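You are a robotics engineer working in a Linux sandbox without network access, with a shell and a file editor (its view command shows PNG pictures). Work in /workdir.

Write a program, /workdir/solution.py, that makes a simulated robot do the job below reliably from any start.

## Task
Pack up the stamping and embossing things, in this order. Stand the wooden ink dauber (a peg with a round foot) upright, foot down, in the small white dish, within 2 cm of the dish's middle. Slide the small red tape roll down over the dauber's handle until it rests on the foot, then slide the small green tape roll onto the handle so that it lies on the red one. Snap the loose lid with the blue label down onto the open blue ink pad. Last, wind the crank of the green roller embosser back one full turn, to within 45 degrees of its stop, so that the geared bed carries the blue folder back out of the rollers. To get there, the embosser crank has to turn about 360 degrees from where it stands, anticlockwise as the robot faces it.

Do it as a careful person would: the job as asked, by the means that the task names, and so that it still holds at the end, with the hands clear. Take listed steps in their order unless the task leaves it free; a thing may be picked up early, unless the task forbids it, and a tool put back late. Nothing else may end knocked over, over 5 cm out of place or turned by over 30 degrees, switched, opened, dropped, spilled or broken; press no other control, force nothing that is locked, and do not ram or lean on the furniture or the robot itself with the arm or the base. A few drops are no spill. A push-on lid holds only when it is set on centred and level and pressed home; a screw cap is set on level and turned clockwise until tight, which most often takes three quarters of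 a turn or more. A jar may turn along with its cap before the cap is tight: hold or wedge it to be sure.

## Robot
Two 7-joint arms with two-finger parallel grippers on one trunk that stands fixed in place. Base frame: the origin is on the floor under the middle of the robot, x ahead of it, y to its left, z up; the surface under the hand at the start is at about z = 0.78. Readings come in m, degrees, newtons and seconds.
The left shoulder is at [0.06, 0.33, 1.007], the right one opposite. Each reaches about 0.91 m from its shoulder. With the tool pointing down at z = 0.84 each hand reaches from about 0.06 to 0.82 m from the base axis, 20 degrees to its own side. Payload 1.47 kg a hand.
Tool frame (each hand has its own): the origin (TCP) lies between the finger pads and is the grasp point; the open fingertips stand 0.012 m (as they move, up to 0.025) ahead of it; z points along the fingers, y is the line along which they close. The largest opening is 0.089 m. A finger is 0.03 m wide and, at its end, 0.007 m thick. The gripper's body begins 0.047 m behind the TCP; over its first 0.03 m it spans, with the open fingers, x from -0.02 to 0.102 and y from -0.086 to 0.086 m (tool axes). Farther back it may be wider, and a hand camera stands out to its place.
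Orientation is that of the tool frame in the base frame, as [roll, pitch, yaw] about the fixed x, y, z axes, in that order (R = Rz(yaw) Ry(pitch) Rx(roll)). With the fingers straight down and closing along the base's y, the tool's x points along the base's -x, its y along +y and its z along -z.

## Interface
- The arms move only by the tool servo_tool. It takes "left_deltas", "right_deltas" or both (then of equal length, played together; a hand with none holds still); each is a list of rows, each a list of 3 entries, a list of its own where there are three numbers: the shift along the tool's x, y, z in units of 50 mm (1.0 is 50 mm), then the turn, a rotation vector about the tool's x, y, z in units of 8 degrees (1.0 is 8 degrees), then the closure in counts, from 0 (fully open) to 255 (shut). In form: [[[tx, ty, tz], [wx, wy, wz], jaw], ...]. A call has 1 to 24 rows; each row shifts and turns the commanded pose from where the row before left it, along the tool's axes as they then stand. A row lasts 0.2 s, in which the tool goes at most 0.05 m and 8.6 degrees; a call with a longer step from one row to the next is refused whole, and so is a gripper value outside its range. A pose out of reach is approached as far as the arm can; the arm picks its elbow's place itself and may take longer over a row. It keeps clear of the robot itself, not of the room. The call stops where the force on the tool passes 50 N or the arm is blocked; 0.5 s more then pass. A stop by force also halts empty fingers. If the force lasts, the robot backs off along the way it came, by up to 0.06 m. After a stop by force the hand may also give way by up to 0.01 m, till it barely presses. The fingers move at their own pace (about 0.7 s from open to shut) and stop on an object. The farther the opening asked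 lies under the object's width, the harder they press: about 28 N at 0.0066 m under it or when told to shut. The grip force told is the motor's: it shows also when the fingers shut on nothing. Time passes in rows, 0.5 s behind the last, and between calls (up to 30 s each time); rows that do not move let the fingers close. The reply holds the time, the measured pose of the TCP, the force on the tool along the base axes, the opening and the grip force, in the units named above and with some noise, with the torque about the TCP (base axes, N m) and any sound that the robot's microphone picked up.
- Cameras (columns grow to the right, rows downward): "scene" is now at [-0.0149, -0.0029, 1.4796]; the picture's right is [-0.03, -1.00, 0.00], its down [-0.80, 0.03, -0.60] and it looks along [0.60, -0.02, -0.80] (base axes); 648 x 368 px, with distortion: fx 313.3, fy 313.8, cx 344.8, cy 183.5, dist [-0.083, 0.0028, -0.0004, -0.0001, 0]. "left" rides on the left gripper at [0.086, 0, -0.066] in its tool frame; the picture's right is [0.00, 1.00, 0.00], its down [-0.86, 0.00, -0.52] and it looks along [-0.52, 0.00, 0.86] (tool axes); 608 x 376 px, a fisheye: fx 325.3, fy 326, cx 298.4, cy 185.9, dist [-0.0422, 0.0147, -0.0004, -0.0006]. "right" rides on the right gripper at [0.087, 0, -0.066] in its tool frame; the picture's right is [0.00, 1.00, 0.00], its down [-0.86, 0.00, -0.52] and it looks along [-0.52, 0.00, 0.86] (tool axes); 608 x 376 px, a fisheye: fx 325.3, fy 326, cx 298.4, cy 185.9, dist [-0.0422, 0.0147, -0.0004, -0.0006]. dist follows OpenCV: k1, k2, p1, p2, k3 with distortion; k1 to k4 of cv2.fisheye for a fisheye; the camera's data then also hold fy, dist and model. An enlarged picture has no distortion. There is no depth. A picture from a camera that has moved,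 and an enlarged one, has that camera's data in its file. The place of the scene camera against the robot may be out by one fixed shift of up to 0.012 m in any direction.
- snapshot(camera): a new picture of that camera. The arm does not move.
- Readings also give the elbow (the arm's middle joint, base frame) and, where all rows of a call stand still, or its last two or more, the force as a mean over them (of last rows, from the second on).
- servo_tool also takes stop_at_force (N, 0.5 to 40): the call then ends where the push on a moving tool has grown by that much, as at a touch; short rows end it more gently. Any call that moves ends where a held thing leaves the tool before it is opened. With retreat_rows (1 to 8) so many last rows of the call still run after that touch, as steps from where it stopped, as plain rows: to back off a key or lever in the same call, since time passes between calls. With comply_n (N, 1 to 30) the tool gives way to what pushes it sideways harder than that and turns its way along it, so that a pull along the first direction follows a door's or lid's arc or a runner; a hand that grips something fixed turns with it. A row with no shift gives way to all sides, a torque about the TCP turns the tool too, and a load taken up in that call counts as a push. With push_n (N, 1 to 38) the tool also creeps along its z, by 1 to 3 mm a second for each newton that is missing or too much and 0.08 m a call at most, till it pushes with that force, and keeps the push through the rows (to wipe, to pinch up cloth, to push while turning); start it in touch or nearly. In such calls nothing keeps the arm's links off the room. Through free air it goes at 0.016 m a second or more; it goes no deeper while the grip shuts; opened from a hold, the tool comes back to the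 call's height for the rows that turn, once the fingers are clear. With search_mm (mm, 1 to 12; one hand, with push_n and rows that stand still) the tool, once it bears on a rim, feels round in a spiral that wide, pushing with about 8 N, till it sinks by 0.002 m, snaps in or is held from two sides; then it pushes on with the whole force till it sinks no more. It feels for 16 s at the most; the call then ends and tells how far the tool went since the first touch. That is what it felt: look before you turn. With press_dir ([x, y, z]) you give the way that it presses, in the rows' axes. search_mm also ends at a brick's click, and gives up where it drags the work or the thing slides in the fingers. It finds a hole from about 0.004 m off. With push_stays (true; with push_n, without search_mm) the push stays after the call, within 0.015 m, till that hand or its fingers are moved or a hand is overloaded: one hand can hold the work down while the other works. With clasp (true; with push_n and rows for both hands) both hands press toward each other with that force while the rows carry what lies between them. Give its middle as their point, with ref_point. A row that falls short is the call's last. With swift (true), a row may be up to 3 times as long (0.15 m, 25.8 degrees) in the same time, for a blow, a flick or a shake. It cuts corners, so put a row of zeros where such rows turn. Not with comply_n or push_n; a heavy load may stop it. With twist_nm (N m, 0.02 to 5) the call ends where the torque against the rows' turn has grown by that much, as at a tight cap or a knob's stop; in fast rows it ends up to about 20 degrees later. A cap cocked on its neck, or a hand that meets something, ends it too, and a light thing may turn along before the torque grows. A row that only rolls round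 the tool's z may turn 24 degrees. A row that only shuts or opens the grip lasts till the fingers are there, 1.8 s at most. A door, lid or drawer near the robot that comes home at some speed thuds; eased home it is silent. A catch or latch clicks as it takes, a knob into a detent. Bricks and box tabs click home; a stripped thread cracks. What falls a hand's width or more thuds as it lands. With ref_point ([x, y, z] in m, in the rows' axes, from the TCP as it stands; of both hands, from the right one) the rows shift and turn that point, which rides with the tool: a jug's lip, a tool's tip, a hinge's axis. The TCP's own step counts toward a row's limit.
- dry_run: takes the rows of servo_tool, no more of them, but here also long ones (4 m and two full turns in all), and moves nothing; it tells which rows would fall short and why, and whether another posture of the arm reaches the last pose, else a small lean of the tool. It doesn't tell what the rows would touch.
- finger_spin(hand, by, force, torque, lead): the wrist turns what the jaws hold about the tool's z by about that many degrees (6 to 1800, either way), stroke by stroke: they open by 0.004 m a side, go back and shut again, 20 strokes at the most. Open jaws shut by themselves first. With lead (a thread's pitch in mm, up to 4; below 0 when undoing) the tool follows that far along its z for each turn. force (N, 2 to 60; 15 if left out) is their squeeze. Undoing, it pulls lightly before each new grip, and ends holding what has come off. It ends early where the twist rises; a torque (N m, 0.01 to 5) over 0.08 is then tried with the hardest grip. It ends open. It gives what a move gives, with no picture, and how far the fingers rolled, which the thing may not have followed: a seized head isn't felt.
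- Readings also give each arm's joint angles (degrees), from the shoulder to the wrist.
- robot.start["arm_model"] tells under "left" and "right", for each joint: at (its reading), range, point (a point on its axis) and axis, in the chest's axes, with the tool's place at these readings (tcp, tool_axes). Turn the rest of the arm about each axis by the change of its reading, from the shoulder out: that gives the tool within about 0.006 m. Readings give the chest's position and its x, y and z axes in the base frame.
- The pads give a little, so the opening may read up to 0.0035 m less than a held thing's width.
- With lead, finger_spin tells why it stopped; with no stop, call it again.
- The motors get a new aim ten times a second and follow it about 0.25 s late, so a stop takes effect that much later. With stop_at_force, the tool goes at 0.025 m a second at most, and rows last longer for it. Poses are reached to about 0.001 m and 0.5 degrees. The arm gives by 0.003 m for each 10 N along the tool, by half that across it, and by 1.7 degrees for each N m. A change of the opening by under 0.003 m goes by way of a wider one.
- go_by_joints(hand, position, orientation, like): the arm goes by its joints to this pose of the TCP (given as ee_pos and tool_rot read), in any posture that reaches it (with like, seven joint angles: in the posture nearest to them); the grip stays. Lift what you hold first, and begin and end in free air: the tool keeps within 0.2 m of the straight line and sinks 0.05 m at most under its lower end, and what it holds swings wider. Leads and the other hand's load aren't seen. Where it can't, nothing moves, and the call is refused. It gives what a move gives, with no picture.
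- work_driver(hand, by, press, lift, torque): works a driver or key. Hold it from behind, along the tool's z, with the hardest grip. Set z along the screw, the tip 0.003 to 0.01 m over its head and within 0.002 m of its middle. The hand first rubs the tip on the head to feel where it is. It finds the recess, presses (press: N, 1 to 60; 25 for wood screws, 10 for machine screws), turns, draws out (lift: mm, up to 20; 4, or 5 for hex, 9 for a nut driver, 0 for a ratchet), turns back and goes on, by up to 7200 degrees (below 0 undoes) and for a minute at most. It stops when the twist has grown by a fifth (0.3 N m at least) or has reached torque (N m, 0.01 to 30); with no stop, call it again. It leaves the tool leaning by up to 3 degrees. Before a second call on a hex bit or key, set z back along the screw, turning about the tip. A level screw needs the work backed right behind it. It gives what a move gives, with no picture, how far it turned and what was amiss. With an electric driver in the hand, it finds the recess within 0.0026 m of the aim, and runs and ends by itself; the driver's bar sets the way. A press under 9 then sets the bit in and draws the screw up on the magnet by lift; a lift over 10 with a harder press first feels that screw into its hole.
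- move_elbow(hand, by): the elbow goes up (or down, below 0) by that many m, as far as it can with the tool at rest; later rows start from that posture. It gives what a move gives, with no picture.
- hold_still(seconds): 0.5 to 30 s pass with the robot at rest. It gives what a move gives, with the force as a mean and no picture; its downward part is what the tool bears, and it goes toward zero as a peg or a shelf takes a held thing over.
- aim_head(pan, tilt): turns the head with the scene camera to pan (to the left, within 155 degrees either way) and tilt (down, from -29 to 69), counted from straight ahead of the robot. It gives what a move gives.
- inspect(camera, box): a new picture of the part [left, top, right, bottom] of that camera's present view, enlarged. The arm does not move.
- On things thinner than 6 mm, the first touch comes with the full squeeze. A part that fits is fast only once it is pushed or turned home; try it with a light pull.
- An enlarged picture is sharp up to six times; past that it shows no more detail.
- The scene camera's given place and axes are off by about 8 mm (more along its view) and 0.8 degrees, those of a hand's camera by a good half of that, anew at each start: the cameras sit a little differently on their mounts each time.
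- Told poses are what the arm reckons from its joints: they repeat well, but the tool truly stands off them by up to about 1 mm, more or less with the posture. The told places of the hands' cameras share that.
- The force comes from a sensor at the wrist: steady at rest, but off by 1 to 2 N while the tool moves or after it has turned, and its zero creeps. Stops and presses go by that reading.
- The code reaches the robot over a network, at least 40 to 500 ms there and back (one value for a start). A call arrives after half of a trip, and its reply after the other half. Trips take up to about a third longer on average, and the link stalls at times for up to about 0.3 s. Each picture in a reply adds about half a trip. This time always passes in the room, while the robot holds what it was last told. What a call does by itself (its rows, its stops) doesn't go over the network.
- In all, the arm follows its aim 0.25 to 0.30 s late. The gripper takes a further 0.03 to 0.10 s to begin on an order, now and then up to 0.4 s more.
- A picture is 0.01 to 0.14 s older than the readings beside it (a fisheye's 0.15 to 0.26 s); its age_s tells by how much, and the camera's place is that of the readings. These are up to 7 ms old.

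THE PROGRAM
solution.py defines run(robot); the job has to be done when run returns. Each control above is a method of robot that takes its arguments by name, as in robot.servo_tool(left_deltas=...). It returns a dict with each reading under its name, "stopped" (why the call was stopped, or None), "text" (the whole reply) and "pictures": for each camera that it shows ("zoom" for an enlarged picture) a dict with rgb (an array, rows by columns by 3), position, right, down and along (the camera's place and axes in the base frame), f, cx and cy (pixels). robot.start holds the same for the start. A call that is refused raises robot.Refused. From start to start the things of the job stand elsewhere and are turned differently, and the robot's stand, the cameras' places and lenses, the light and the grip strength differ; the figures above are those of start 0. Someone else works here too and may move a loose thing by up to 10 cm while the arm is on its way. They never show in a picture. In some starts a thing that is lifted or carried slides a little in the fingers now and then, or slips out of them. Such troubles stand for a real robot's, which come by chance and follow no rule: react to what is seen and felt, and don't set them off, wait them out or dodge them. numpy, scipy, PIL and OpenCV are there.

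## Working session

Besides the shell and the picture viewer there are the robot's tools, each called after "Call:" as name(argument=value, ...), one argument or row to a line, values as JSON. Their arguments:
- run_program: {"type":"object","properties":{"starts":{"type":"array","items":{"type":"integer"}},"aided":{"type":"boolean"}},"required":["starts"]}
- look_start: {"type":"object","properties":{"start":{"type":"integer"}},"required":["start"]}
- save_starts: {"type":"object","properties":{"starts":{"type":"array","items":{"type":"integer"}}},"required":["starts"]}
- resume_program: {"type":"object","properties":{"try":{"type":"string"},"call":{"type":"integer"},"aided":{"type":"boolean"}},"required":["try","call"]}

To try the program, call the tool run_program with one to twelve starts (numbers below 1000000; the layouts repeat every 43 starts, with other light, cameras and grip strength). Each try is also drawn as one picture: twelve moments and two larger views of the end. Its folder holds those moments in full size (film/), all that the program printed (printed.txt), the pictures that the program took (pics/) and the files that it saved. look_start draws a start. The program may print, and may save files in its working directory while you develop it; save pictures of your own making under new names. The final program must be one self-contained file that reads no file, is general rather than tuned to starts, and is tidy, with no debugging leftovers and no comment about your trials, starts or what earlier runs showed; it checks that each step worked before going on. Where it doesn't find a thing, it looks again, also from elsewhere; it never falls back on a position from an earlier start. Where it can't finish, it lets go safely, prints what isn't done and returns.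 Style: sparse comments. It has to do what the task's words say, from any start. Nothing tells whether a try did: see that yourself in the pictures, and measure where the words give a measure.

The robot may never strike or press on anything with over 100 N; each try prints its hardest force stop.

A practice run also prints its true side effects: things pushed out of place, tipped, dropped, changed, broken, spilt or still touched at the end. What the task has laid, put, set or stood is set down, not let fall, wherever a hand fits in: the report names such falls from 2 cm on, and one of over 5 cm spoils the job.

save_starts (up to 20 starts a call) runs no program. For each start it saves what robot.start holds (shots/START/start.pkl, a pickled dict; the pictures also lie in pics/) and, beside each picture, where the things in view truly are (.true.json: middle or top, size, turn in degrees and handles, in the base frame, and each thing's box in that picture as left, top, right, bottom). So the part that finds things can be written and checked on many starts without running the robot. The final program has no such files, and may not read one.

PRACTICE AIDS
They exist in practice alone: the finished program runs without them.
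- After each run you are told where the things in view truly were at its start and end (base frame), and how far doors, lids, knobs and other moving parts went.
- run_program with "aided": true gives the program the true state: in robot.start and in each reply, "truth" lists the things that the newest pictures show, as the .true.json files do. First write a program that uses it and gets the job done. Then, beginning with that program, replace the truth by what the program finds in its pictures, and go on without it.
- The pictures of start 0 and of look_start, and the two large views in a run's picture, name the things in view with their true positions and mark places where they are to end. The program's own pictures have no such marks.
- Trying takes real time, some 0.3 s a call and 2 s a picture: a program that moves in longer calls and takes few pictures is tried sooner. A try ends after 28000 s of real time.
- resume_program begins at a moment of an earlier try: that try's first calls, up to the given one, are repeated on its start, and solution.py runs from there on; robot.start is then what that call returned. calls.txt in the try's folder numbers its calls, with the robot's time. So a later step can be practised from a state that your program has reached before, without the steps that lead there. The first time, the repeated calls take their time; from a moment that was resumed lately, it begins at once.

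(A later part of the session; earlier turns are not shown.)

View /workdir/pics/m.png

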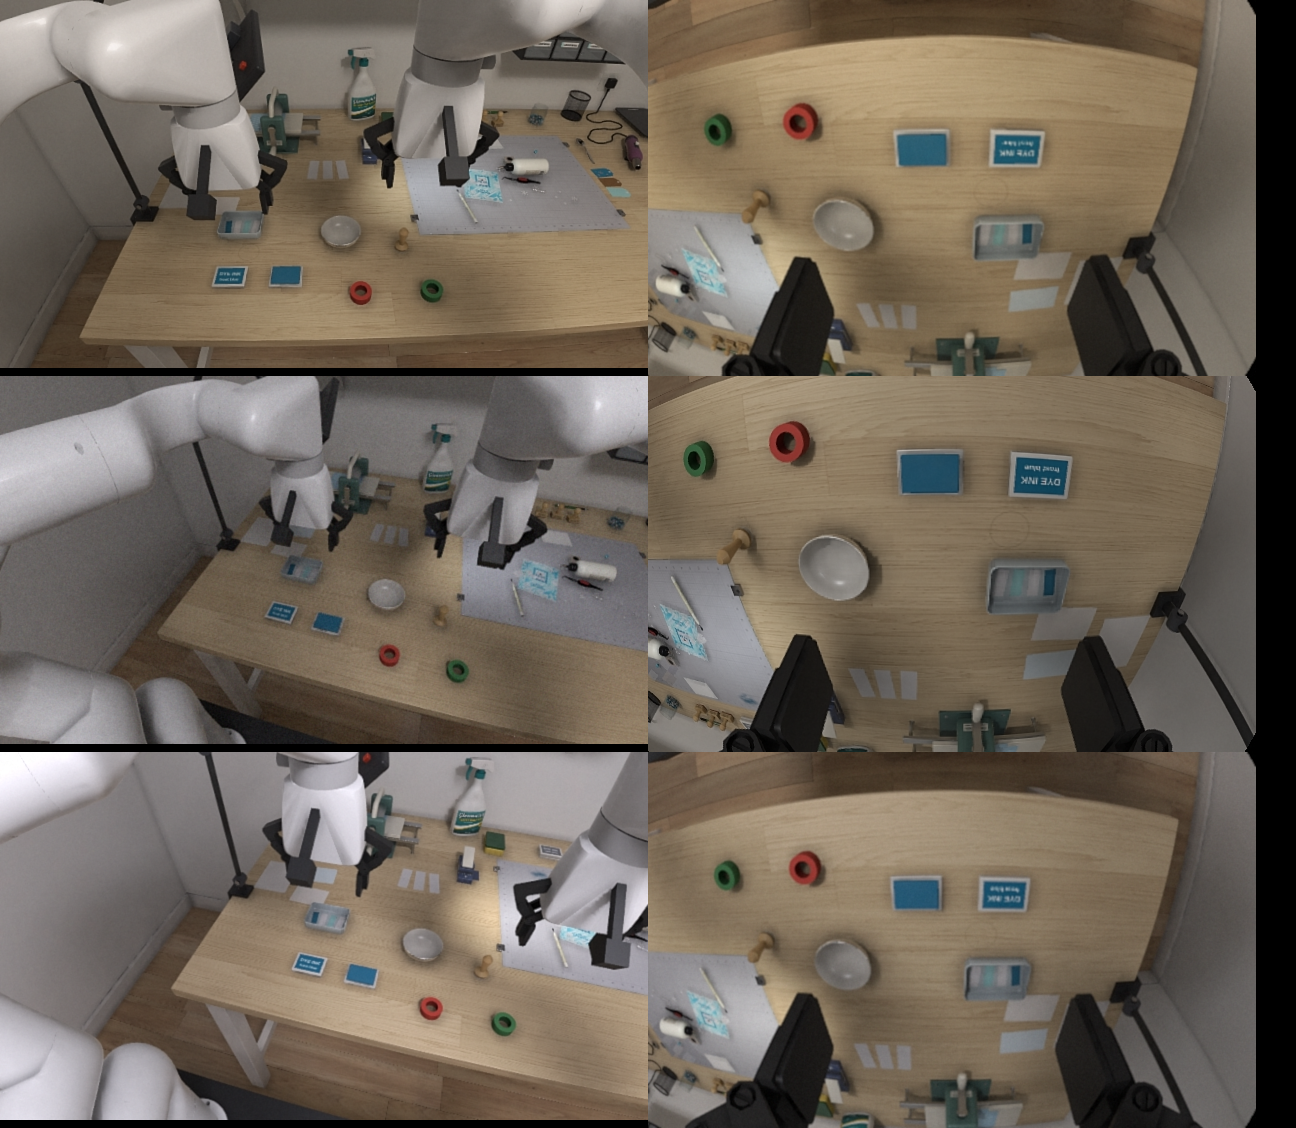

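```bash
cd /workdir; cat > solution.py <<'E'
import numpy as np
def run(robot):
    print([m for m in dir(robot) if not m.startswith('_')])
    r=robot.aim_head(pan=0,tilt=15); print(r['text']); print(r.keys(), r['pictures'].keys())
    r=robot.aim_head(pan=25,tilt=15)
    r=robot.aim_head(pan=5,tilt=45)
    r=robot.snapshot(camera='scene'); print(r['text'])
    r=robot.inspect(camera='left',box=[235,286,355,376]); print(r['text']); print({k:v for k,v in r['pictures']['zoom'].items() if k!='rgb'}, r['pictures']['zoom']['rgb'].shape)
    r=robot.inspect(camera='left',box=[195,75,365,145])
    r=robot.inspect(camera='right',box=[220,135,400,230])
    r=robot.inspect(camera='right',box=[180,50,360,115])
    r=robot.servo_tool(left_deltas=[[[0.6,0.6,0.2],[0,0,0],0]]*4, right_deltas=[[[0.6,-0.6,0.2],[0,0,0],0]]*4); print(r['text']); print(r['pictures'].keys())
    r=robot.aim_head(pan=10,tilt=25)
    r=robot.dry_run(left_deltas=[[[-8,0,0],[0,0,0],0],[[-8,0,0],[0,0,0],0]]); print(r)
E
```

```text
(no output)
```

Call:
run_program(
  starts=[0],
  aided=true,
)

```text
start 0: the program ran to its end; ended at 9 s after 11 calls; force stops 0; side effects: none; picture: runs/005_start0/film.png
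truly, at the start (base frame, m): ink dauber middle [0.5, -0.23, 0.816], turned -90.0 degrees; bead dish top [0.54, -0.08, 0.784], turned -90.0 degrees; washi tape roll middle [0.37, -0.12, 0.79], turned -90.0 degrees; washi tape roll middle [0.37, -0.28, 0.79], turned -90.0 degrees; ink pad middle [0.42, 0.05, 0.787], turned -90.0 degrees; embosser crank middle [0.883, 0.13, 0.835], turned to 360.2 degrees (shut 0.0, open 1080.0); filming light switch middle [0.5, 0.081, 1.257], slid to -0.0 (shut 0.0, open 0.01); ink pad lid middle [0.42, 0.18, 0.785], turned -90.0 degrees; sorting dish middle [0.54, -0.08, 0.794], turned -90.0 degrees; scrap tray middle [0.575, 0.18, 0.792], turned -90.0 degrees; card offcut middle [0.575, 0.144, 0.784], turned -95.0 degrees; card offcut middle [0.575, 0.168, 0.784], turned -91.0 degrees; card offcut middle [0.575, 0.192, 0.784], turned -87.0 degrees; card offcut middle [0.575, 0.216, 0.784], turned -83.0 degrees
truly, at the end (base frame, m): ink dauber middle [0.5, -0.23, 0.816], turned -90.0 degrees; bead dish top [0.54, -0.08, 0.784], turned -90.0 degrees; washi tape roll middle [0.37, -0.12, 0.79], turned -90.0 degrees; washi tape roll middle [0.37, -0.28, 0.79], turned -90.0 degrees; ink pad middle [0.42, 0.05, 0.787], turned -90.0 degrees; embosser crank middle [0.883, 0.13, 0.835], turned to 360.2 degrees (shut 0.0, open 1080.0); filming light switch middle [0.5, 0.081, 1.257], slid to -0.0 (shut 0.0, open 0.01); ink pad lid middle [0.42, 0.18, 0.785], turned -90.0 degrees
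truly, parts that move: embosser crank turns from 0 (shut) to 1080 (open) degrees: 360.2 at the start, 360.2 to 360.2 on the way, 360.2 at the end; filming light switch slides from 0 (shut) to 10 (open) mm: -0 at the start, -0 to -0 on the way, -0 at the end
': -402.6, 'age_s': 0.18} (608, 608, 3)
time: 7.7
left_ee_pos: [0.2436, 0.2658, 1.1118]
left_tool_rot: [180.0, 0.0, -180.0]
left_force: [0.3, -0.4, -0.5]
left_wrist_torque: [0.07, 0.05, 0.0]
left_grip_width: 0.0888
left_grasp_force: 0.0
left_joint angles: [41.7, -55.4, -10.4, 133.4, -8.7, 101.4, -146.0]
left_elbow: [-0.092, 0.478, 1.2162]
right_ee_pos: [0.2384, -0.2771, 1.1252]
right_tool_rot: [180.0, -0.1, -180.0]
right_force: [0.1, -0.4, 0.0]
right_wrist_torque: [0.08, 0.01, 0.0]
right_grip_width: 0.0888
right_grasp_force: 0.1
right_joint angles: [58.1, -59.4, -17.0, 130.5, -15.2, 107.2, -135.3]
right_elbow: [-0.047, -0.53, 1.1991]
left joints allow a turn about the tool's z of: [140.0, -360.0]
right joints allow a turn about the tool's z of: [360.0, -140.0]
chest position: [-0.0, 0.0001, 1.0068]
chest axes: [[1.0, 0.0, 0.0], [0.0, 1.0, 0.0], [0.0, 0.0, 1.0]]
head pan, tilt: [5.0, 44.9]
dict_keys([])
{'stopped': None, 'text': 'left hand would fall short: row 2 (row 2: joint 7 at its end (1 is at the shoulder); short by 0.366 m and 0.0 degrees; no clear posture reaches the last pose from here)', 'left hand would fall short': 'row 2 (row 2: joint 7 at its end (1 is at the shoulder); short by 0.366 m and 0.0 degrees; no clear posture reaches the last pose from here)', 'truth': [{'name': 'ink dauber', 'centre': [0.5, -0.23, 0.816], 'size': [0.034, 0.034, 0.072], 'yaw': -90.0, 'tilt': 0, 'foot_top_z': [0.78, 0.852]}, {'name': 'bead dish', 'top': [0.54, -0.08, 0.784], 'size': [0.052, 0.052], 'yaw': -90.0}, {'name': 'washi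 tape roll', 'centre': [0.37, -0.12, 0.79], 'size': [0.047, 0.047, 0.02], 'yaw': -90.0, 'tilt': 0, 'foot_top_z': [0.78, 0.8]}, {'name': 'washi tape roll', 'centre': [0.37, -0.28, 0.79], 'size': [0.047, 0.047, 0.02], 'yaw': -90.0, 'tilt': 0, 'foot_top_z': [0.78, 0.8]}, {'name': 'ink pad', 'centre': [0.42, 0.05, 0.787], 'size': [0.076, 0.056, 0.014], 'yaw': -90.0, 'tilt': 0, 'foot_top_z': [0.78, 0.794]}, {'name': 'embosser crank', 'centre': [0.883, 0.13, 0.835], 'handles': [[0.862, 0.13, 0.81]], 'moves': 'turns', 'axis': [1.0, 0.0, 0.0], 'pivot': [0.912, 0.13, 0.876], 'now': 360.2, 'shut_open': [0.0, 1080.0]}, {'name': 'filming light switch', 'centre': [0.5, 0.081, 1.257], 'handles': [[0.5, 0.082, 1.258]], 'moves': 'slides', 'axis': [0.97, 0.19, 0.17], 'now': -0.0, 'shut_open': [0.0, 0.01]}, {'name': 'ink pad lid', 'centre': [0.42, 0.18, 0.785], 'size': [0.076, 0.056, 0.01], 'yaw': -90.0, 'tilt': 0, 'foot_top_z': [0.78, 0.79]}], 'pictures': {}}
```

```bash
cd /workdir/runs/005_start0; ls . pics film; cat calls.txt; cut -c1-600 printed.txt | head -70
```

```text
.:
calls.txt
film
film.png
pics
printed.txt
solution.py

film:
00_0s.png
01_0s.png
02_0s.png
03_5s.png
04_5s.png
05_5s.png
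06_5s.png
07_5s.png
08_5s.png
09_9s.png
10_9s.png
11_9s.png

pics:
000_left.json
000_left.png
000_right.json
000_right.png
000_scene.json
000_scene.png
004_scene.json
004_scene.png
005_zoom.json
005_zoom.png
006_zoom.json
006_zoom.png
007_zoom.json
007_zoom.png
008_zoom.json
008_zoom.png
1 1.5 s aim_head
2 3.0 s aim_head
3 4.4 s aim_head
4 4.6 s snapshot
5 4.8 s inspect
6 5.0 s inspect
7 5.2 s inspect
8 5.3 s inspect
9 7.7 s servo_tool
10 9.0 s aim_head
11 9.1 s dry_run
['Refused', 'start']
time: 1.5
left_ee_pos: [0.3635, 0.1462, 1.1517]
left_tool_rot: [180.0, 0.0, -180.0]
left_force: [0.0, -0.1, 0.0]
left_wrist_torque: [0.02, -0.01, 0.0]
left_grip_width: 0.0888
left_grasp_force: 0.0
left_joint angles: [45.8, -21.9, -10.8, 107.6, -4.0, 93.9, -144.6]
left_elbow: [0.0239, 0.3811, 1.298]
right_ee_pos: [0.3585, -0.1572, 1.165]
right_tool_rot: [180.0, -0.1, -180.0]
right_force: [0.1, 0.0, -0.1]
right_wrist_torque: [0.0, 0.02, 0.0]
right_grip_width: 0.0888
right_grasp_force: 0.1
right_joint angles: [66.4, -25.8, -25.4, 105.9, -10.8, 97.6, -138.2]
right_elbow: [0.0469, -0.417, 1.291]
chest position: [-0.0, 0.0001, 1.0068]
chest axes: [[1.0, 0.0, 0.0], [0.0, 1.0, 0.0], [0.0, 0.0, 1.0]]
head pan, tilt: [-0.1, 15.1]
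dict_keys(['stopped', 'text', 'time', 'left_ee_pos', 'left_tool_rot', 'left_force', 'left_wrist_torque', 'left_grip_width', 'left_grasp_force', 'left_joint angles', 'left_elbow', 'right_ee_pos', 'right_tool_rot', 'right_force', 'right_wrist_torque', 'right_grip_width', 'right_grasp_force', 'right_joint angles', 'right_elbow', 'chest position', 'chest axes', 'head pan, tilt', 'truth', 'pictures']) dict_keys([])
taken
4.34 times; it has an f, cx and cy of its own
{'position': array([0.2772, 0.1458, 1.218 ]), 'right': array([-5.e-04,  1.e+00, -1.e-03]), 'down': array([0.8551, 0.001 , 0.5184]), 'along': array([ 5.185e-01, -6.000e-04, -8.551e-01]), 'f': 1411.7, 'cx': 321.5, 'cy': -402.6, 'age_s': 0.18} (608, 608, 3)
time: 7.7
left_ee_pos: [0.2436, 0.2658, 1.1118]
left_tool_rot: [180.0, 0.0, -180.0]
left_force: [0.3, -0.4, -0.5]
left_wrist_torque: [0.07, 0.05, 0.0]
left_grip_width: 0.0888
left_grasp_force: 0.0
left_joint angles: [41.7, -55.4, -10.4, 133.4, -8.7, 101.4, -146.0]
left_elbow: [-0.092, 0.478, 1.2162]
right_ee_pos: [0.2384, -0.2771, 1.1252]
right_tool_rot: [180.0, -0.1, -180.0]
right_force: [0.1, -0.4, 0.0]
right_wrist_torque: [0.08, 0.01, 0.0]
right_grip_width: 0.0888
right_grasp_force: 0.1
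right_joint angles: [58.1, -59.4, -17.0, 130.5, -15.2, 107.2, -135.3]
right_elbow: [-0.047, -0.53, 1.1991]
left joints allow a turn about the tool's z of: [140.0, -360.0]
right joints allow a turn about the tool's z of: [360.0, -140.0]
chest position: [-0.0, 0.0001, 1.0068]
chest axes: [[1.0, 0.0, 0.0], [0.0, 1.0, 0.0], [0.0, 0.0, 1.0]]
head pan, tilt: [5.0, 44.9]
dict_keys([])
{'stopped': None, 'text': 'left hand would fall short: row 2 (row 2: joint 7 at its end (1 is at the shoulder); short by 0.366 m and 0.0 degrees; no clear posture reaches the last pose from here)', 'left hand would fall short': 'row 2 (row 2: joint 7 at its end (1 is at the shoulder); short by 0.366 m and 0.0 degrees; no clear posture reaches the last pose from here)', 'truth': [{'name': 'ink dauber', 'centre': [0.5, -0.23, 0.816], 'size': [0.034, 0.034, 0.072], 'yaw': -90.0, 'tilt': 0, 'foot_top_z': [0.78, 0.852]}, {'name': 'bead dish', 'top': [0.54, -0.08, 0.784], 'size': [0.052, 0.052], 'ya
```

View /workdir/runs/005_start0/film.png

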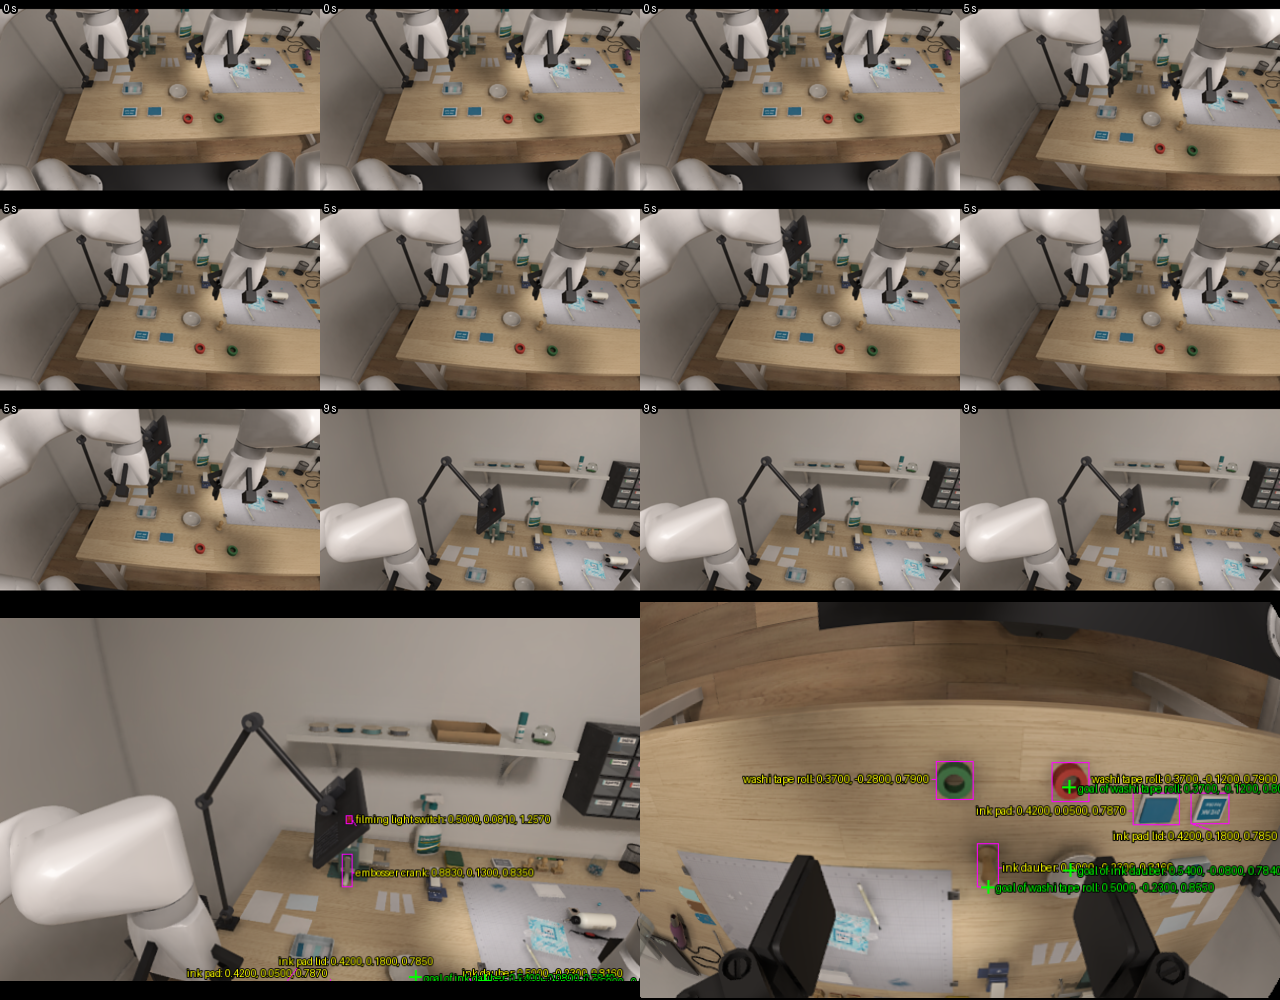

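```bash
cd /workdir; cat > mont.py <<'E'
import sys
from PIL import Image, ImageDraw
out,cols,files=sys.argv[1],int(sys.argv[2]),sys.argv[3:]
ims=[Image.open(f).convert('RGB') for f in files]
rows=[list(zip(ims,files))[i:i+cols] for i in range(0,len(ims),cols)]
W=max(sum(i.width for i,_ in r) for r in rows); H=sum(max(i.height for i,_ in r) for r in rows)
m=Image.new('RGB',(W,H)); y=0; d=ImageDraw.Draw(m)
for r in rows:
    x=0
    for i,f in r:
        m.paste(i,(x,y)); d.text((x+3,y+3),f.split('/')[-1],fill=(255,255,0)); x+=i.width
    y+=max(i.height for i,_ in r)
if W>1800: m=m.resize((1800,int(H*1800/W)),Image.LANCZOS)
m.save(out)
E
python3 mont.py pics/m.png 2 runs/005_start0/pics/00[5-8]_zoom.png
```

```text
(no output)
```

View /workdir/pics/m.png

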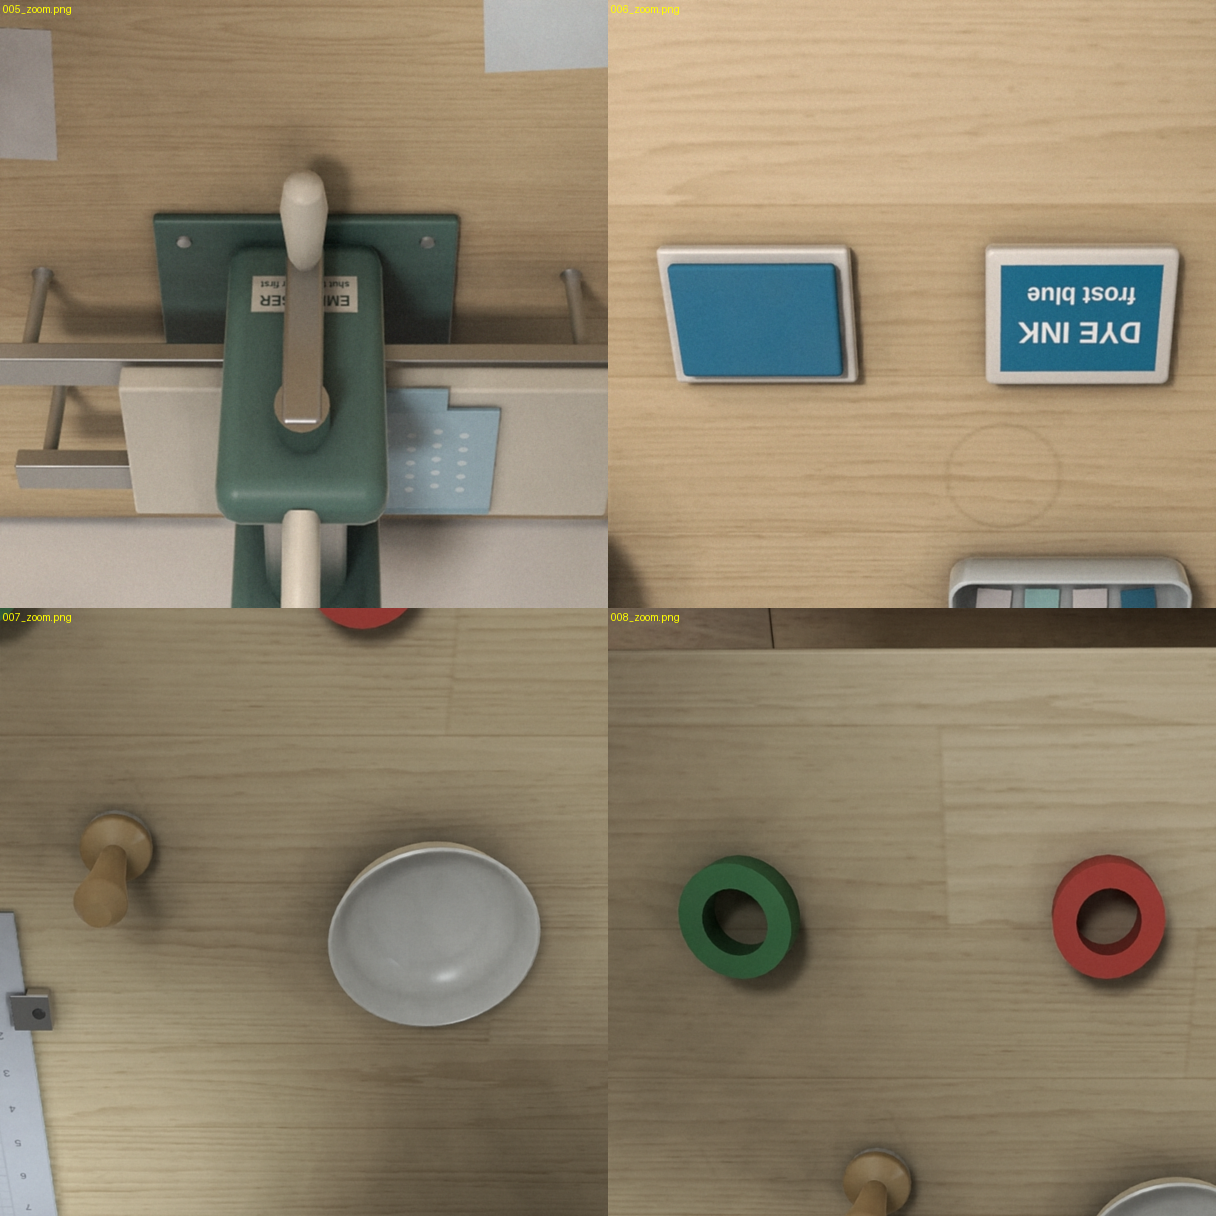

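```bash
mkdir -p /workdir/dev; cd /workdir; cat > dev/lib0.py <<'E'
import numpy as np, cv2, pickle
from scipy.spatial.transform import Rotation as Rot
R0=np.diag([-1.,1,-1])
def Rz(a): return Rot.from_euler('z',a,degrees=True).as_matrix()
def Ry(a): return Rot.from_euler('y',a,degrees=True).as_matrix()
def Rx(a): return Rot.from_euler('x',a,degrees=True).as_matrix()
def down(yaw=0,pitch=0): return Rz(yaw)@Ry(-pitch)@R0
def project(p,P):
    R=np.array([p['right'],p['down'],p['along']]); c=(np.atleast_2d(P)-p['position'])@R.T
    x=c[:,:2]/c[:,2:]; r=np.linalg.norm(x,axis=1,keepdims=True)+1e-12
    if p.get('model')=='fisheye':
        k=p['dist']; t=np.arctan(r); x=x/r*t*(1+k[0]*t**2+k[1]*t**4+k[2]*t**6+k[3]*t**8)
    elif p.get('model')=='radial':
        k=p['dist']; x=x*(1+k[0]*r**2+k[1]*r**4)
    return x*[p['f'],p.get('fy',p['f'])]+[p['cx'],p['cy']]
class Bot:
    def __init__(s,robot):
        s.r=robot; s.last=robot.start; s.jaw={'left':0,'right':0}; s.log=[]
        s.cam={}
        for h in('left','right'):
            p=robot.start['pictures'].get(h)
            if p is None: p=robot.snapshot(camera=h)['pictures'][h]
            t,R=s.pose(h)
            s.cam[h]=(dict(p),R.T@(p['position']-t),R.T@np.array([p['right'],p['down'],p['along']]).T)
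    def pose(s,h): return np.array(s.last[h+'_ee_pos']),Rot.from_euler('xyz',s.last[h+'_tool_rot'],degrees=True).as_matrix()
    def rows(s,h,way,step=.04,turn=7):
        p,R=s.pose(h); rows=[]
        for q,Q in way:
            q=np.array(q,float); w=Rot.from_matrix(R.T@Q).as_rotvec()
            n=max(1,int(np.ceil(max(np.linalg.norm(q-p)/step,np.degrees(np.linalg.norm(w))/turn))))
            d=(q-p)/n
            for i in range(n):
                rows.append([list(map(float,R.T@d/.05)),list(map(float,np.degrees(w)/n/8)),s.jaw[h]]); R=R@Rot.from_rotvec(w/n).as_matrix()
            p=q
        return rows
    def play(s,h,rows,**k):
        for i in range(0,len(rows),24):
            s.last=s.r.servo_tool(**{h+'_deltas':rows[i:i+24]},**k)
            if s.last['stopped']: break
        return s.last
    def move(s,h,q,Q=None,step=.04,turn=7,**k):
        Q=s.pose(h)[1] if Q is None else Q
        r=s.play(h,s.rows(h,[(q,Q)],step,turn),**k); p,R=s.pose(h)
        print(h,'->',np.round(q,4),'err',np.round((p-q)*1e3,1),'%.1f'%np.degrees(Rot.from_matrix(R.T@Q).magnitude()),'F',r[h+'_force'],'w',r[h+'_grip_width'],'J',r[h+'_joint angles'],r['stopped'] or '',s.extra())
        return r
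    def extra(s):
        return [l for l in s.last['text'].split('\n') if not any(k in l for k in('time:','_ee_pos','_tool_rot','_force:','_torque:','_width:','angles:','_elbow:','joints allow','chest ','head pan'))]
    def grip(s,h,j):
        s.jaw[h]=j; r=s.play(h,[[[0,0,0],[0,0,0],j]]); print(h,'jaw',j,r[h+'_grip_width'],r[h+'_grasp_force'],r[h+'_force'],s.extra()); return r
    def view(s,h):
        p,t,C=s.cam[h]; q,R=s.pose(h); p=dict(p); p['position']=q+R@t; p['right'],p['down'],p['along']=(R@C).T; return p
    def keep(s,tag,h,p):
        s.log.append(dict(tag=tag,hand=h,pic=p,read={k:v for k,v in s.last.items() if k not in('pictures','text')})); pickle.dump(s.log,open('log.pkl','wb')); return p
    def zoom(s,h,P,rad,tag=''):
        v=s.view(h); u=project(v,np.array(P))[0]; r=rad/np.linalg.norm(P-v['position'])*v['f']
        box=[max(0,u[0]-r),max(0,u[1]-r),min(608,u[0]+r),min(376,u[1]+r)]
        try: return s.keep(tag,h,s.r.inspect(camera=h,box=[int(b) for b in box])['pictures']['zoom'])
        except s.r.Refused as e: print('refused',box,e)
    def snap(s,h,tag=''): return s.keep(tag,h,s.r.snapshot(camera=h)['pictures'][h])
    def aim(s,h,P,dist,yaw=0,pitch=0):
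        R=down(yaw,pitch); _,t,C=s.cam[h]
        return s.move(h,np.array(P)-dist*(R@C)[:,2]-R@t,R)
E
cat > dev/e2.py <<'E'
def run(robot):
    b=Bot(robot)
    b.move('left',[.25,.30,1.08]); b.move('right',[.25,-.28,1.08])
    b.last=robot.aim_head(pan=12,tilt=25); b.snap('scene','light')
    b.keep('light','scene',robot.inspect(camera='scene',box=[270,110,420,290])['pictures']['zoom'])
    b.move('right',[.36,-.28,1.12],down(45,75)); b.snap('right','light')
    b.move('right',[.30,-.25,1.0],down())
    red=np.array([.37,-.12,.79]); dau=np.array([.5,-.23,.816]); dish=np.array([.54,-.08,.795])
    for yaw,pitch,d in[(0,0,.22),(60,0,.22),(-45,0,.22),(0,-25,.22),(0,25,.25),(0,0,.35)]:
        b.aim('right',red,d,yaw,pitch); b.zoom('right',red,.04,'red')
    for yaw,pitch,d in[(0,35,.26),(0,0,.24),(60,0,.24),(-45,0,.24),(0,-25,.25)]:
        b.aim('right',dau,d,yaw,pitch); b.zoom('right',dau,.045,'dauber')
    for yaw,pitch,d in[(0,0,.24),(45,25,.26)]:
        b.aim('right',dish,d,yaw,pitch); b.zoom('right',dish,.065,'dish')
    b.move('right',[.30,-.28,1.0],down())
    pad=np.array([.42,.05,.787]); lid=np.array([.42,.18,.785])
    b.move('left',[.30,.25,.95],down())
    for yaw,pitch,d in[(0,0,.2),(-60,0,.2),(40,0,.2),(0,35,.24),(-60,35,.24)]:
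        b.aim('left',lid,d,yaw,pitch); b.zoom('left',lid,.055,'lid')
    for yaw,pitch,d in[(-60,35,.24),(0,35,.24),(0,0,.2),(-60,0,.2)]:
        b.aim('left',pad,d,yaw,pitch); b.zoom('left',pad,.055,'pad')
    piv=np.array([.89,.13,.85])
    b.move('left',[.45,.15,.9],down(0,45))
    for q,yaw in[([.68,.13,.88],0),([.70,.26,.88],-30)]:
        b.move('left',q,down(yaw,50)); b.snap('left','crank'); b.zoom('left',piv,.08,'crank')
E
cat dev/lib0.py dev/e2.py > solution.py
```

```text
(no output)
```

Call:
run_program(
  starts=[0],
  aided=true,
)

```text
start 0: the program ran to its end; ended at 76 s after 61 calls; force stops 0; side effects: none; picture: runs/006_start0/film.png
truly, at the start (base frame, m): ink dauber middle [0.5, -0.23, 0.816], turned -90.0 degrees; bead dish top [0.54, -0.08, 0.784], turned -90.0 degrees; washi tape roll middle [0.37, -0.12, 0.79], turned -90.0 degrees; washi tape roll middle [0.37, -0.28, 0.79], turned -90.0 degrees; ink pad middle [0.42, 0.05, 0.787], turned -90.0 degrees; embosser crank middle [0.883, 0.13, 0.835], turned to 360.2 degrees (shut 0.0, open 1080.0); filming light switch middle [0.5, 0.081, 1.257], slid to -0.0 (shut 0.0, open 0.01); ink pad lid middle [0.42, 0.18, 0.785], turned -90.0 degrees; sorting dish middle [0.54, -0.08, 0.794], turned -90.0 degrees; scrap tray middle [0.575, 0.18, 0.792], turned -90.0 degrees; card offcut middle [0.575, 0.144, 0.784], turned -95.0 degrees; card offcut middle [0.575, 0.168, 0.784], turned -91.0 degrees; card offcut middle [0.575, 0.192, 0.784], turned -87.0 degrees; card offcut middle [0.575, 0.216, 0.784], turned -83.0 degrees
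truly, at the end (base frame, m): ink dauber middle [0.5, -0.23, 0.816], turned -90.0 degrees; bead dish top [0.54, -0.08, 0.784], turned -90.0 degrees; washi tape roll middle [0.37, -0.12, 0.79], turned -90.0 degrees; washi tape roll middle [0.37, -0.28, 0.79], turned -90.0 degrees; ink pad middle [0.42, 0.05, 0.787], turned -90.0 degrees; embosser crank middle [0.883, 0.13, 0.835], turned to 360.2 degrees (shut 0.0, open 1080.0); card panel middle [0.66, 0.26, 0.78], turned -93.0 degrees; card panel middle [0.76, 0.26, 0.78], turned -86.0 degrees; card insert middle [0.72, 0.385, 0.78], turned -90.0 degrees; card offcut middle [0.575, 0.216, 0.784], turned -83.0 degrees; card offcut middle [0.575, 0.192, 0.784], turned -87.0 degrees; scrap tray middle [0.575, 0.18, 0.792], turned -90.0 degrees; card offcut middle [0.575, 0.168, 0.784], turned -91.0 degrees; card offcut middle [0.575, 0.144, 0.784], turned -95.0 degrees; card strip middle [0.815, 0.0, 0.78], turned -94.0 degrees; ink pad lid middle [0.42, 0.18, 0.785], turned -90.0 degrees
truly, parts that move: embosser crank turns from 0 (shut) to 1080 (open) degrees: 360.2 at the start, 360.2 to 360.2 on the way, 360.2 at the end; filming light switch slides from 0 (shut) to 10 (open) mm: -0 at the start, -0 to -0 on the way, -0 at the end; ribbon bow turns from -9 (shut) to 60 (open) degrees: -4.5 at the start, -4.5 to -4.5 on the way, -4.5 at the end; ribbon bow turns from -9 (shut) to 60 (open) degrees: -4.5 at the start, -4.5 to -4.5 on the way, -4.5 at the end; ribbon bow turns from -4 (shut) to 60 (open) degrees: 0 at the start, 0 to 0 on the way, 0 at the end; card front turns from 0 (shut) to 172 (open) degrees: -0 at the start, -0 to -0 on the way, -0 at the end; embossing folder turns from 0 (shut) to 115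 (open) degrees: -0 at the start, -0 to -0 on the way, -0 at the end
 70.7, -146.8]  []
left -> [0.4027 0.1805 0.8896] err [0.5 0.1 0.9] 0.1 F [0.5, -0.3, -0.2] w 0.0888 J [50.5, -13.6, -26.5, 143.2, -7.9, 49.4, -150.2]  []
left -> [0.4118 0.1953 0.8896] err [-0.6 -0.6 -0.2] 0.5 F [-0.5, 0.1, 0.4] w 0.0888 J [105.4, -57.6, -73.4, 138.5, -56.5, 75.5, -175.6]  []
left -> [0.4064 0.1693 0.8896] err [0.7 0.7 0.2] 0.6 F [0.3, -0.7, -0.7] w 0.0888 J [100.0, -33.9, -70.7, 139.6, -38.4, 59.3, -84.8]  []
left -> [0.3092 0.1806 0.8769] err [0.2 0.1 0.1] 0.4 F [-0.3, -0.1, 0.0] w 0.0888 J [75.0, -58.3, -38.0, 176.9, -77.7, 56.4, -85.4]  []
left -> [0.3651 0.2762 0.8769] err [-40.8 -73.4   0. ] 45.1 F [-0.1, 0.4, -0.3] w 0.0888 J [67.6, -79.3, -58.2, 181.1, -90.3, 60.4, -114.7]  ['left hand out of reach, approached as far as the arm can: row 3 (row 3: joint 4 at its end (1 is at the shoulder); short by 0.01 m and 5.0 degrees)']
left -> [0.3651 0.1462 0.8789] err [0.1 0.3 0.1] 0.5 F [-1.0, 1.0, 0.3] w 0.0888 J [84.3, -78.5, -80.4, 164.5, -84.9, 47.4, -167.7]  []
left -> [0.3092 0.0506 0.8789] err [-0.7  0.9  0.8] 0.2 F [0.4, 0.0, 0.0] w 0.0888 J [130.3, -44.7, -63.7, 154.7, -83.0, 72.5, -61.2]  []
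left -> [0.4027 0.0505 0.8916] err [-4.1 -1.4  0.1] 0.7 F [0.0, -0.4, -0.3] w 0.0888 J [137.6, -57.9, -81.7, 125.2, -58.7, 77.8, -98.7]  ['the left forearm leant on something, up to 24 N']
left -> [0.4118 0.0653 0.8916] err [-15.1 -12.6  -2.1] 37.5 F [0.2, -0.2, 0.0] w 0.0888 J [137.8, -60.6, -80.8, 125.5, -60.6, 80.4, -119.4] stopped in row 5 (left hand): the arm was blocked (forearm on something outside); the commanded pose is now the measured one ['the left forearm leant on something, up to 55 N', 'hardest press of base, trunk or arm so far: 46 N', 'stops so far: 1', 'stopped in row 5 (left hand): the arm was blocked (forearm on something outside); the commanded pose is now the measured one']
left -> [0.45 0.15 0.9 ] err [1.1 0.6 0.3] 0.3 F [-0.1, 0.9, -0.6] w 0.0888 J [105.5, -55.4, -70.4, 156.0, -107.2, 66.9, -78.8]  ['the left forearm leant on something, up to 7 N', 'hardest press of base, trunk or arm so far: 46 N', 'stops so far: 1']
left -> [0.68 0.13 0.88] err [ 0.2  0.  -0.8] 0.3 F [-0.3, 0.2, -0.6] w 0.0888 J [136.6, -62.1, -101.4, 115.2, -122.9, 58.0, -88.5]  ['hardest press of base, trunk or arm so far: 46 N', 'stops so far: 1']
left -> [0.7  0.26 0.88] err [-0.5 -1.   0.6] 0.3 F [-0.7, 0.6, 0.1] w 0.0888 J [115.8, -66.1, -108.5, 111.5, -97.4, 17.0, -150.2]  ['hardest press of base, trunk or arm so far: 46 N', 'stops so far: 1']
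```

```bash
cd /workdir; cut -c1-170 runs/006_start0/printed.txt | head -20; ls runs/006_start0; python3 - <<'E'
import pickle
from PIL import Image
L=pickle.load(open('runs/006_start0/log.pkl','rb'))
for i,e in enumerate(L):
    Image.fromarray(e['pic']['rgb']).save(f'pics/e{i:02d}_{e["tag"]}.png')
    if e['hand']=='left': print(i,e['tag'],e['read']['left_elbow'])
E
python3 mont.py pics/m.png 2 pics/e00* pics/e02* pics/e01* pics/e25*
```

```text
left -> [0.25 0.3  1.08] err [ 0.  -0.3  0.2] 0.1 F [0.4, -0.6, 0.0] w 0.0888 J [38.9, -59.8, -14.5, 139.8, -12.6, 99.0, -150.5]  []
right -> [ 0.25 -0.28  1.08] err [-0.5 -0.1 -0.7] 0.2 F [0.3, 0.1, 0.2] w 0.0888 J [56.3, -62.2, -19.6, 139.1, -17.6, 101.0, -136.6]  []
right -> [ 0.36 -0.28  1.12] err [-11.4   1.2  -3. ] 10.1 F [-0.1, 0.3, -0.1] w 0.0888 J [54.5, -115.6, -46.3, 166.7, -53.6, 57.8, -175.2]  ['right hand out of reach, app
right -> [ 0.3  -0.25  1.  ] err [-0.5 -0.8 -0.2] 0.3 F [0.4, 0.1, 0.6] w 0.0888 J [59.6, -54.7, -29.1, 147.9, -23.7, 83.5, -135.3]  []
right -> [ 0.3426 -0.12    0.9119] err [-0.4 -0.3 -0.5] 0.4 F [0.2, 0.1, 0.4] w 0.0888 J [74.9, -23.2, -36.6, 144.8, -16.6, 55.6, -130.0]  []
right -> [ 0.3563 -0.1437  0.9119] err [ 0.1  0.3 -0.4] 0.3 F [1.2, 0.6, 0.1] w 0.0888 J [99.4, -41.9, -61.0, 143.4, -39.7, 65.8, -175.3]  []
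right -> [ 0.3506 -0.1006  0.9119] err [-0.3 -0.2  0. ] 0.3 F [-0.3, -0.4, -0.1] w 0.0888 J [86.7, -21.9, -46.1, 141.6, -19.2, 55.6, -81.0]  []
right -> [ 0.3967 -0.12    0.912 ] err [1.1 0.1 0.1] 0.3 F [0.6, 0.0, 0.2] w 0.0888 J [139.5, -22.0, -107.3, 115.8, -7.0, 79.0, -142.6]  []
right -> [ 0.2687 -0.12    0.9055] err [-0.9 -0.3 -0.3] 0.3 F [0.1, 0.2, 0.2] w 0.0888 J [76.2, -45.2, -19.1, 167.1, -46.3, 52.8, -91.0]  []
right -> [ 0.2751 -0.1198  1.023 ] err [0.1 0.6 0.2] 0.4 F [0.3, 0.4, 0.1] w 0.0888 J [85.4, -42.2, -30.2, 138.1, -20.3, 80.6, -114.9]  []
right -> [ 0.371  -0.23    0.9162] err [-0.7 -1.1 -0.1] 0.5 F [-0.3, -0.6, -0.1] w 0.0888 J [57.9, -57.5, -39.1, 171.3, -73.6, 48.0, -106.3]  []
right -> [ 0.4622 -0.23    0.955 ] err [-0.2  0.6 -0.3] 0.2 F [0.6, 0.2, 0.1] w 0.0888 J [92.5, -32.0, -68.9, 127.5, -31.8, 68.7, -140.3]  []
right -> [ 0.4811 -0.2627  0.955 ] err [ 0.5  0.5 -0.2] 0.5 F [0.4, 1.1, 0.4] w 0.0888 J [124.6, -98.4, -54.8, 119.5, -79.3, 124.1, -175.3]  []
right -> [ 0.4733 -0.2033  0.955 ] err [-0.5 -0.2 -0.5] 0.5 F [0.1, -0.7, 0.3] w 0.0888 J [127.6, -88.1, -61.1, 118.6, -73.6, 114.6, -64.9]  []
right -> [ 0.5234 -0.23    0.9679] err [-0.2  0.7 -0.3] 0.3 F [0.9, 0.1, -0.1] w 0.0888 J [144.3, -84.9, -64.3, 80.0, -65.1, 131.6, -120.8]  []
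right -> [ 0.5022 -0.08    0.934 ] err [-0.1 -1.5 -1.1] 0.6 F [0.7, -0.1, 0.0] w 0.0888 J [149.2, -87.8, -66.2, 104.9, -81.5, 112.9, -103.8]  []
right -> [ 0.4625 -0.1575  0.9161] err [-0.1 -0.  -0.3] 0.4 F [0.6, 0.7, 0.0] w 0.0888 J [110.5, -97.1, -69.5, 143.0, -89.9, 85.6, -152.4]  []
right -> [ 0.3  -0.28  1.  ] err [ 1.  -0.2  0.6] 0.4 F [0.3, -1.1, 0.1] w 0.0888 J [94.3, -84.3, -42.0, 144.0, -45.4, 110.6, -111.0]  []
left -> [0.3  0.25 0.95] err [-0.1  0.1 -0.5] 0.3 F [0.1, -0.6, 0.1] w 0.0888 J [41.7, -47.5, -19.9, 156.0, -15.4, 70.7, -146.8]  []
left -> [0.4027 0.1805 0.8896] err [0.5 0.1 0.9] 0.1 F [0.5, -0.3, -0.2] w 0.0888 J [50.5, -13.6, -26.5, 143.2, -7.9, 49.4, -150.2]  []
calls.txt
film
film.png
log.pkl
pics
printed.txt
solution.py
16 lid [0.063, 0.3629, 1.3031]
17 lid [0.1718, 0.5471, 1.177]
18 lid [0.135, 0.4679, 1.2599]
19 lid [0.0321, 0.5579, 1.1958]
20 lid [-0.0069, 0.6082, 1.0891]
21 pad [0.083, 0.619, 1.074]
22 pad [0.219, 0.444, 1.2311]
23 pad [0.275, 0.456, 1.1691]
24 pad [0.2812, 0.4601, 1.1578]
25 crank [0.2872, 0.4739, 1.135]
26 crank [0.2872, 0.4739, 1.135]
27 crank [0.2239, 0.5559, 1.1101]
28 crank [0.2239, 0.5559, 1.1101]
```

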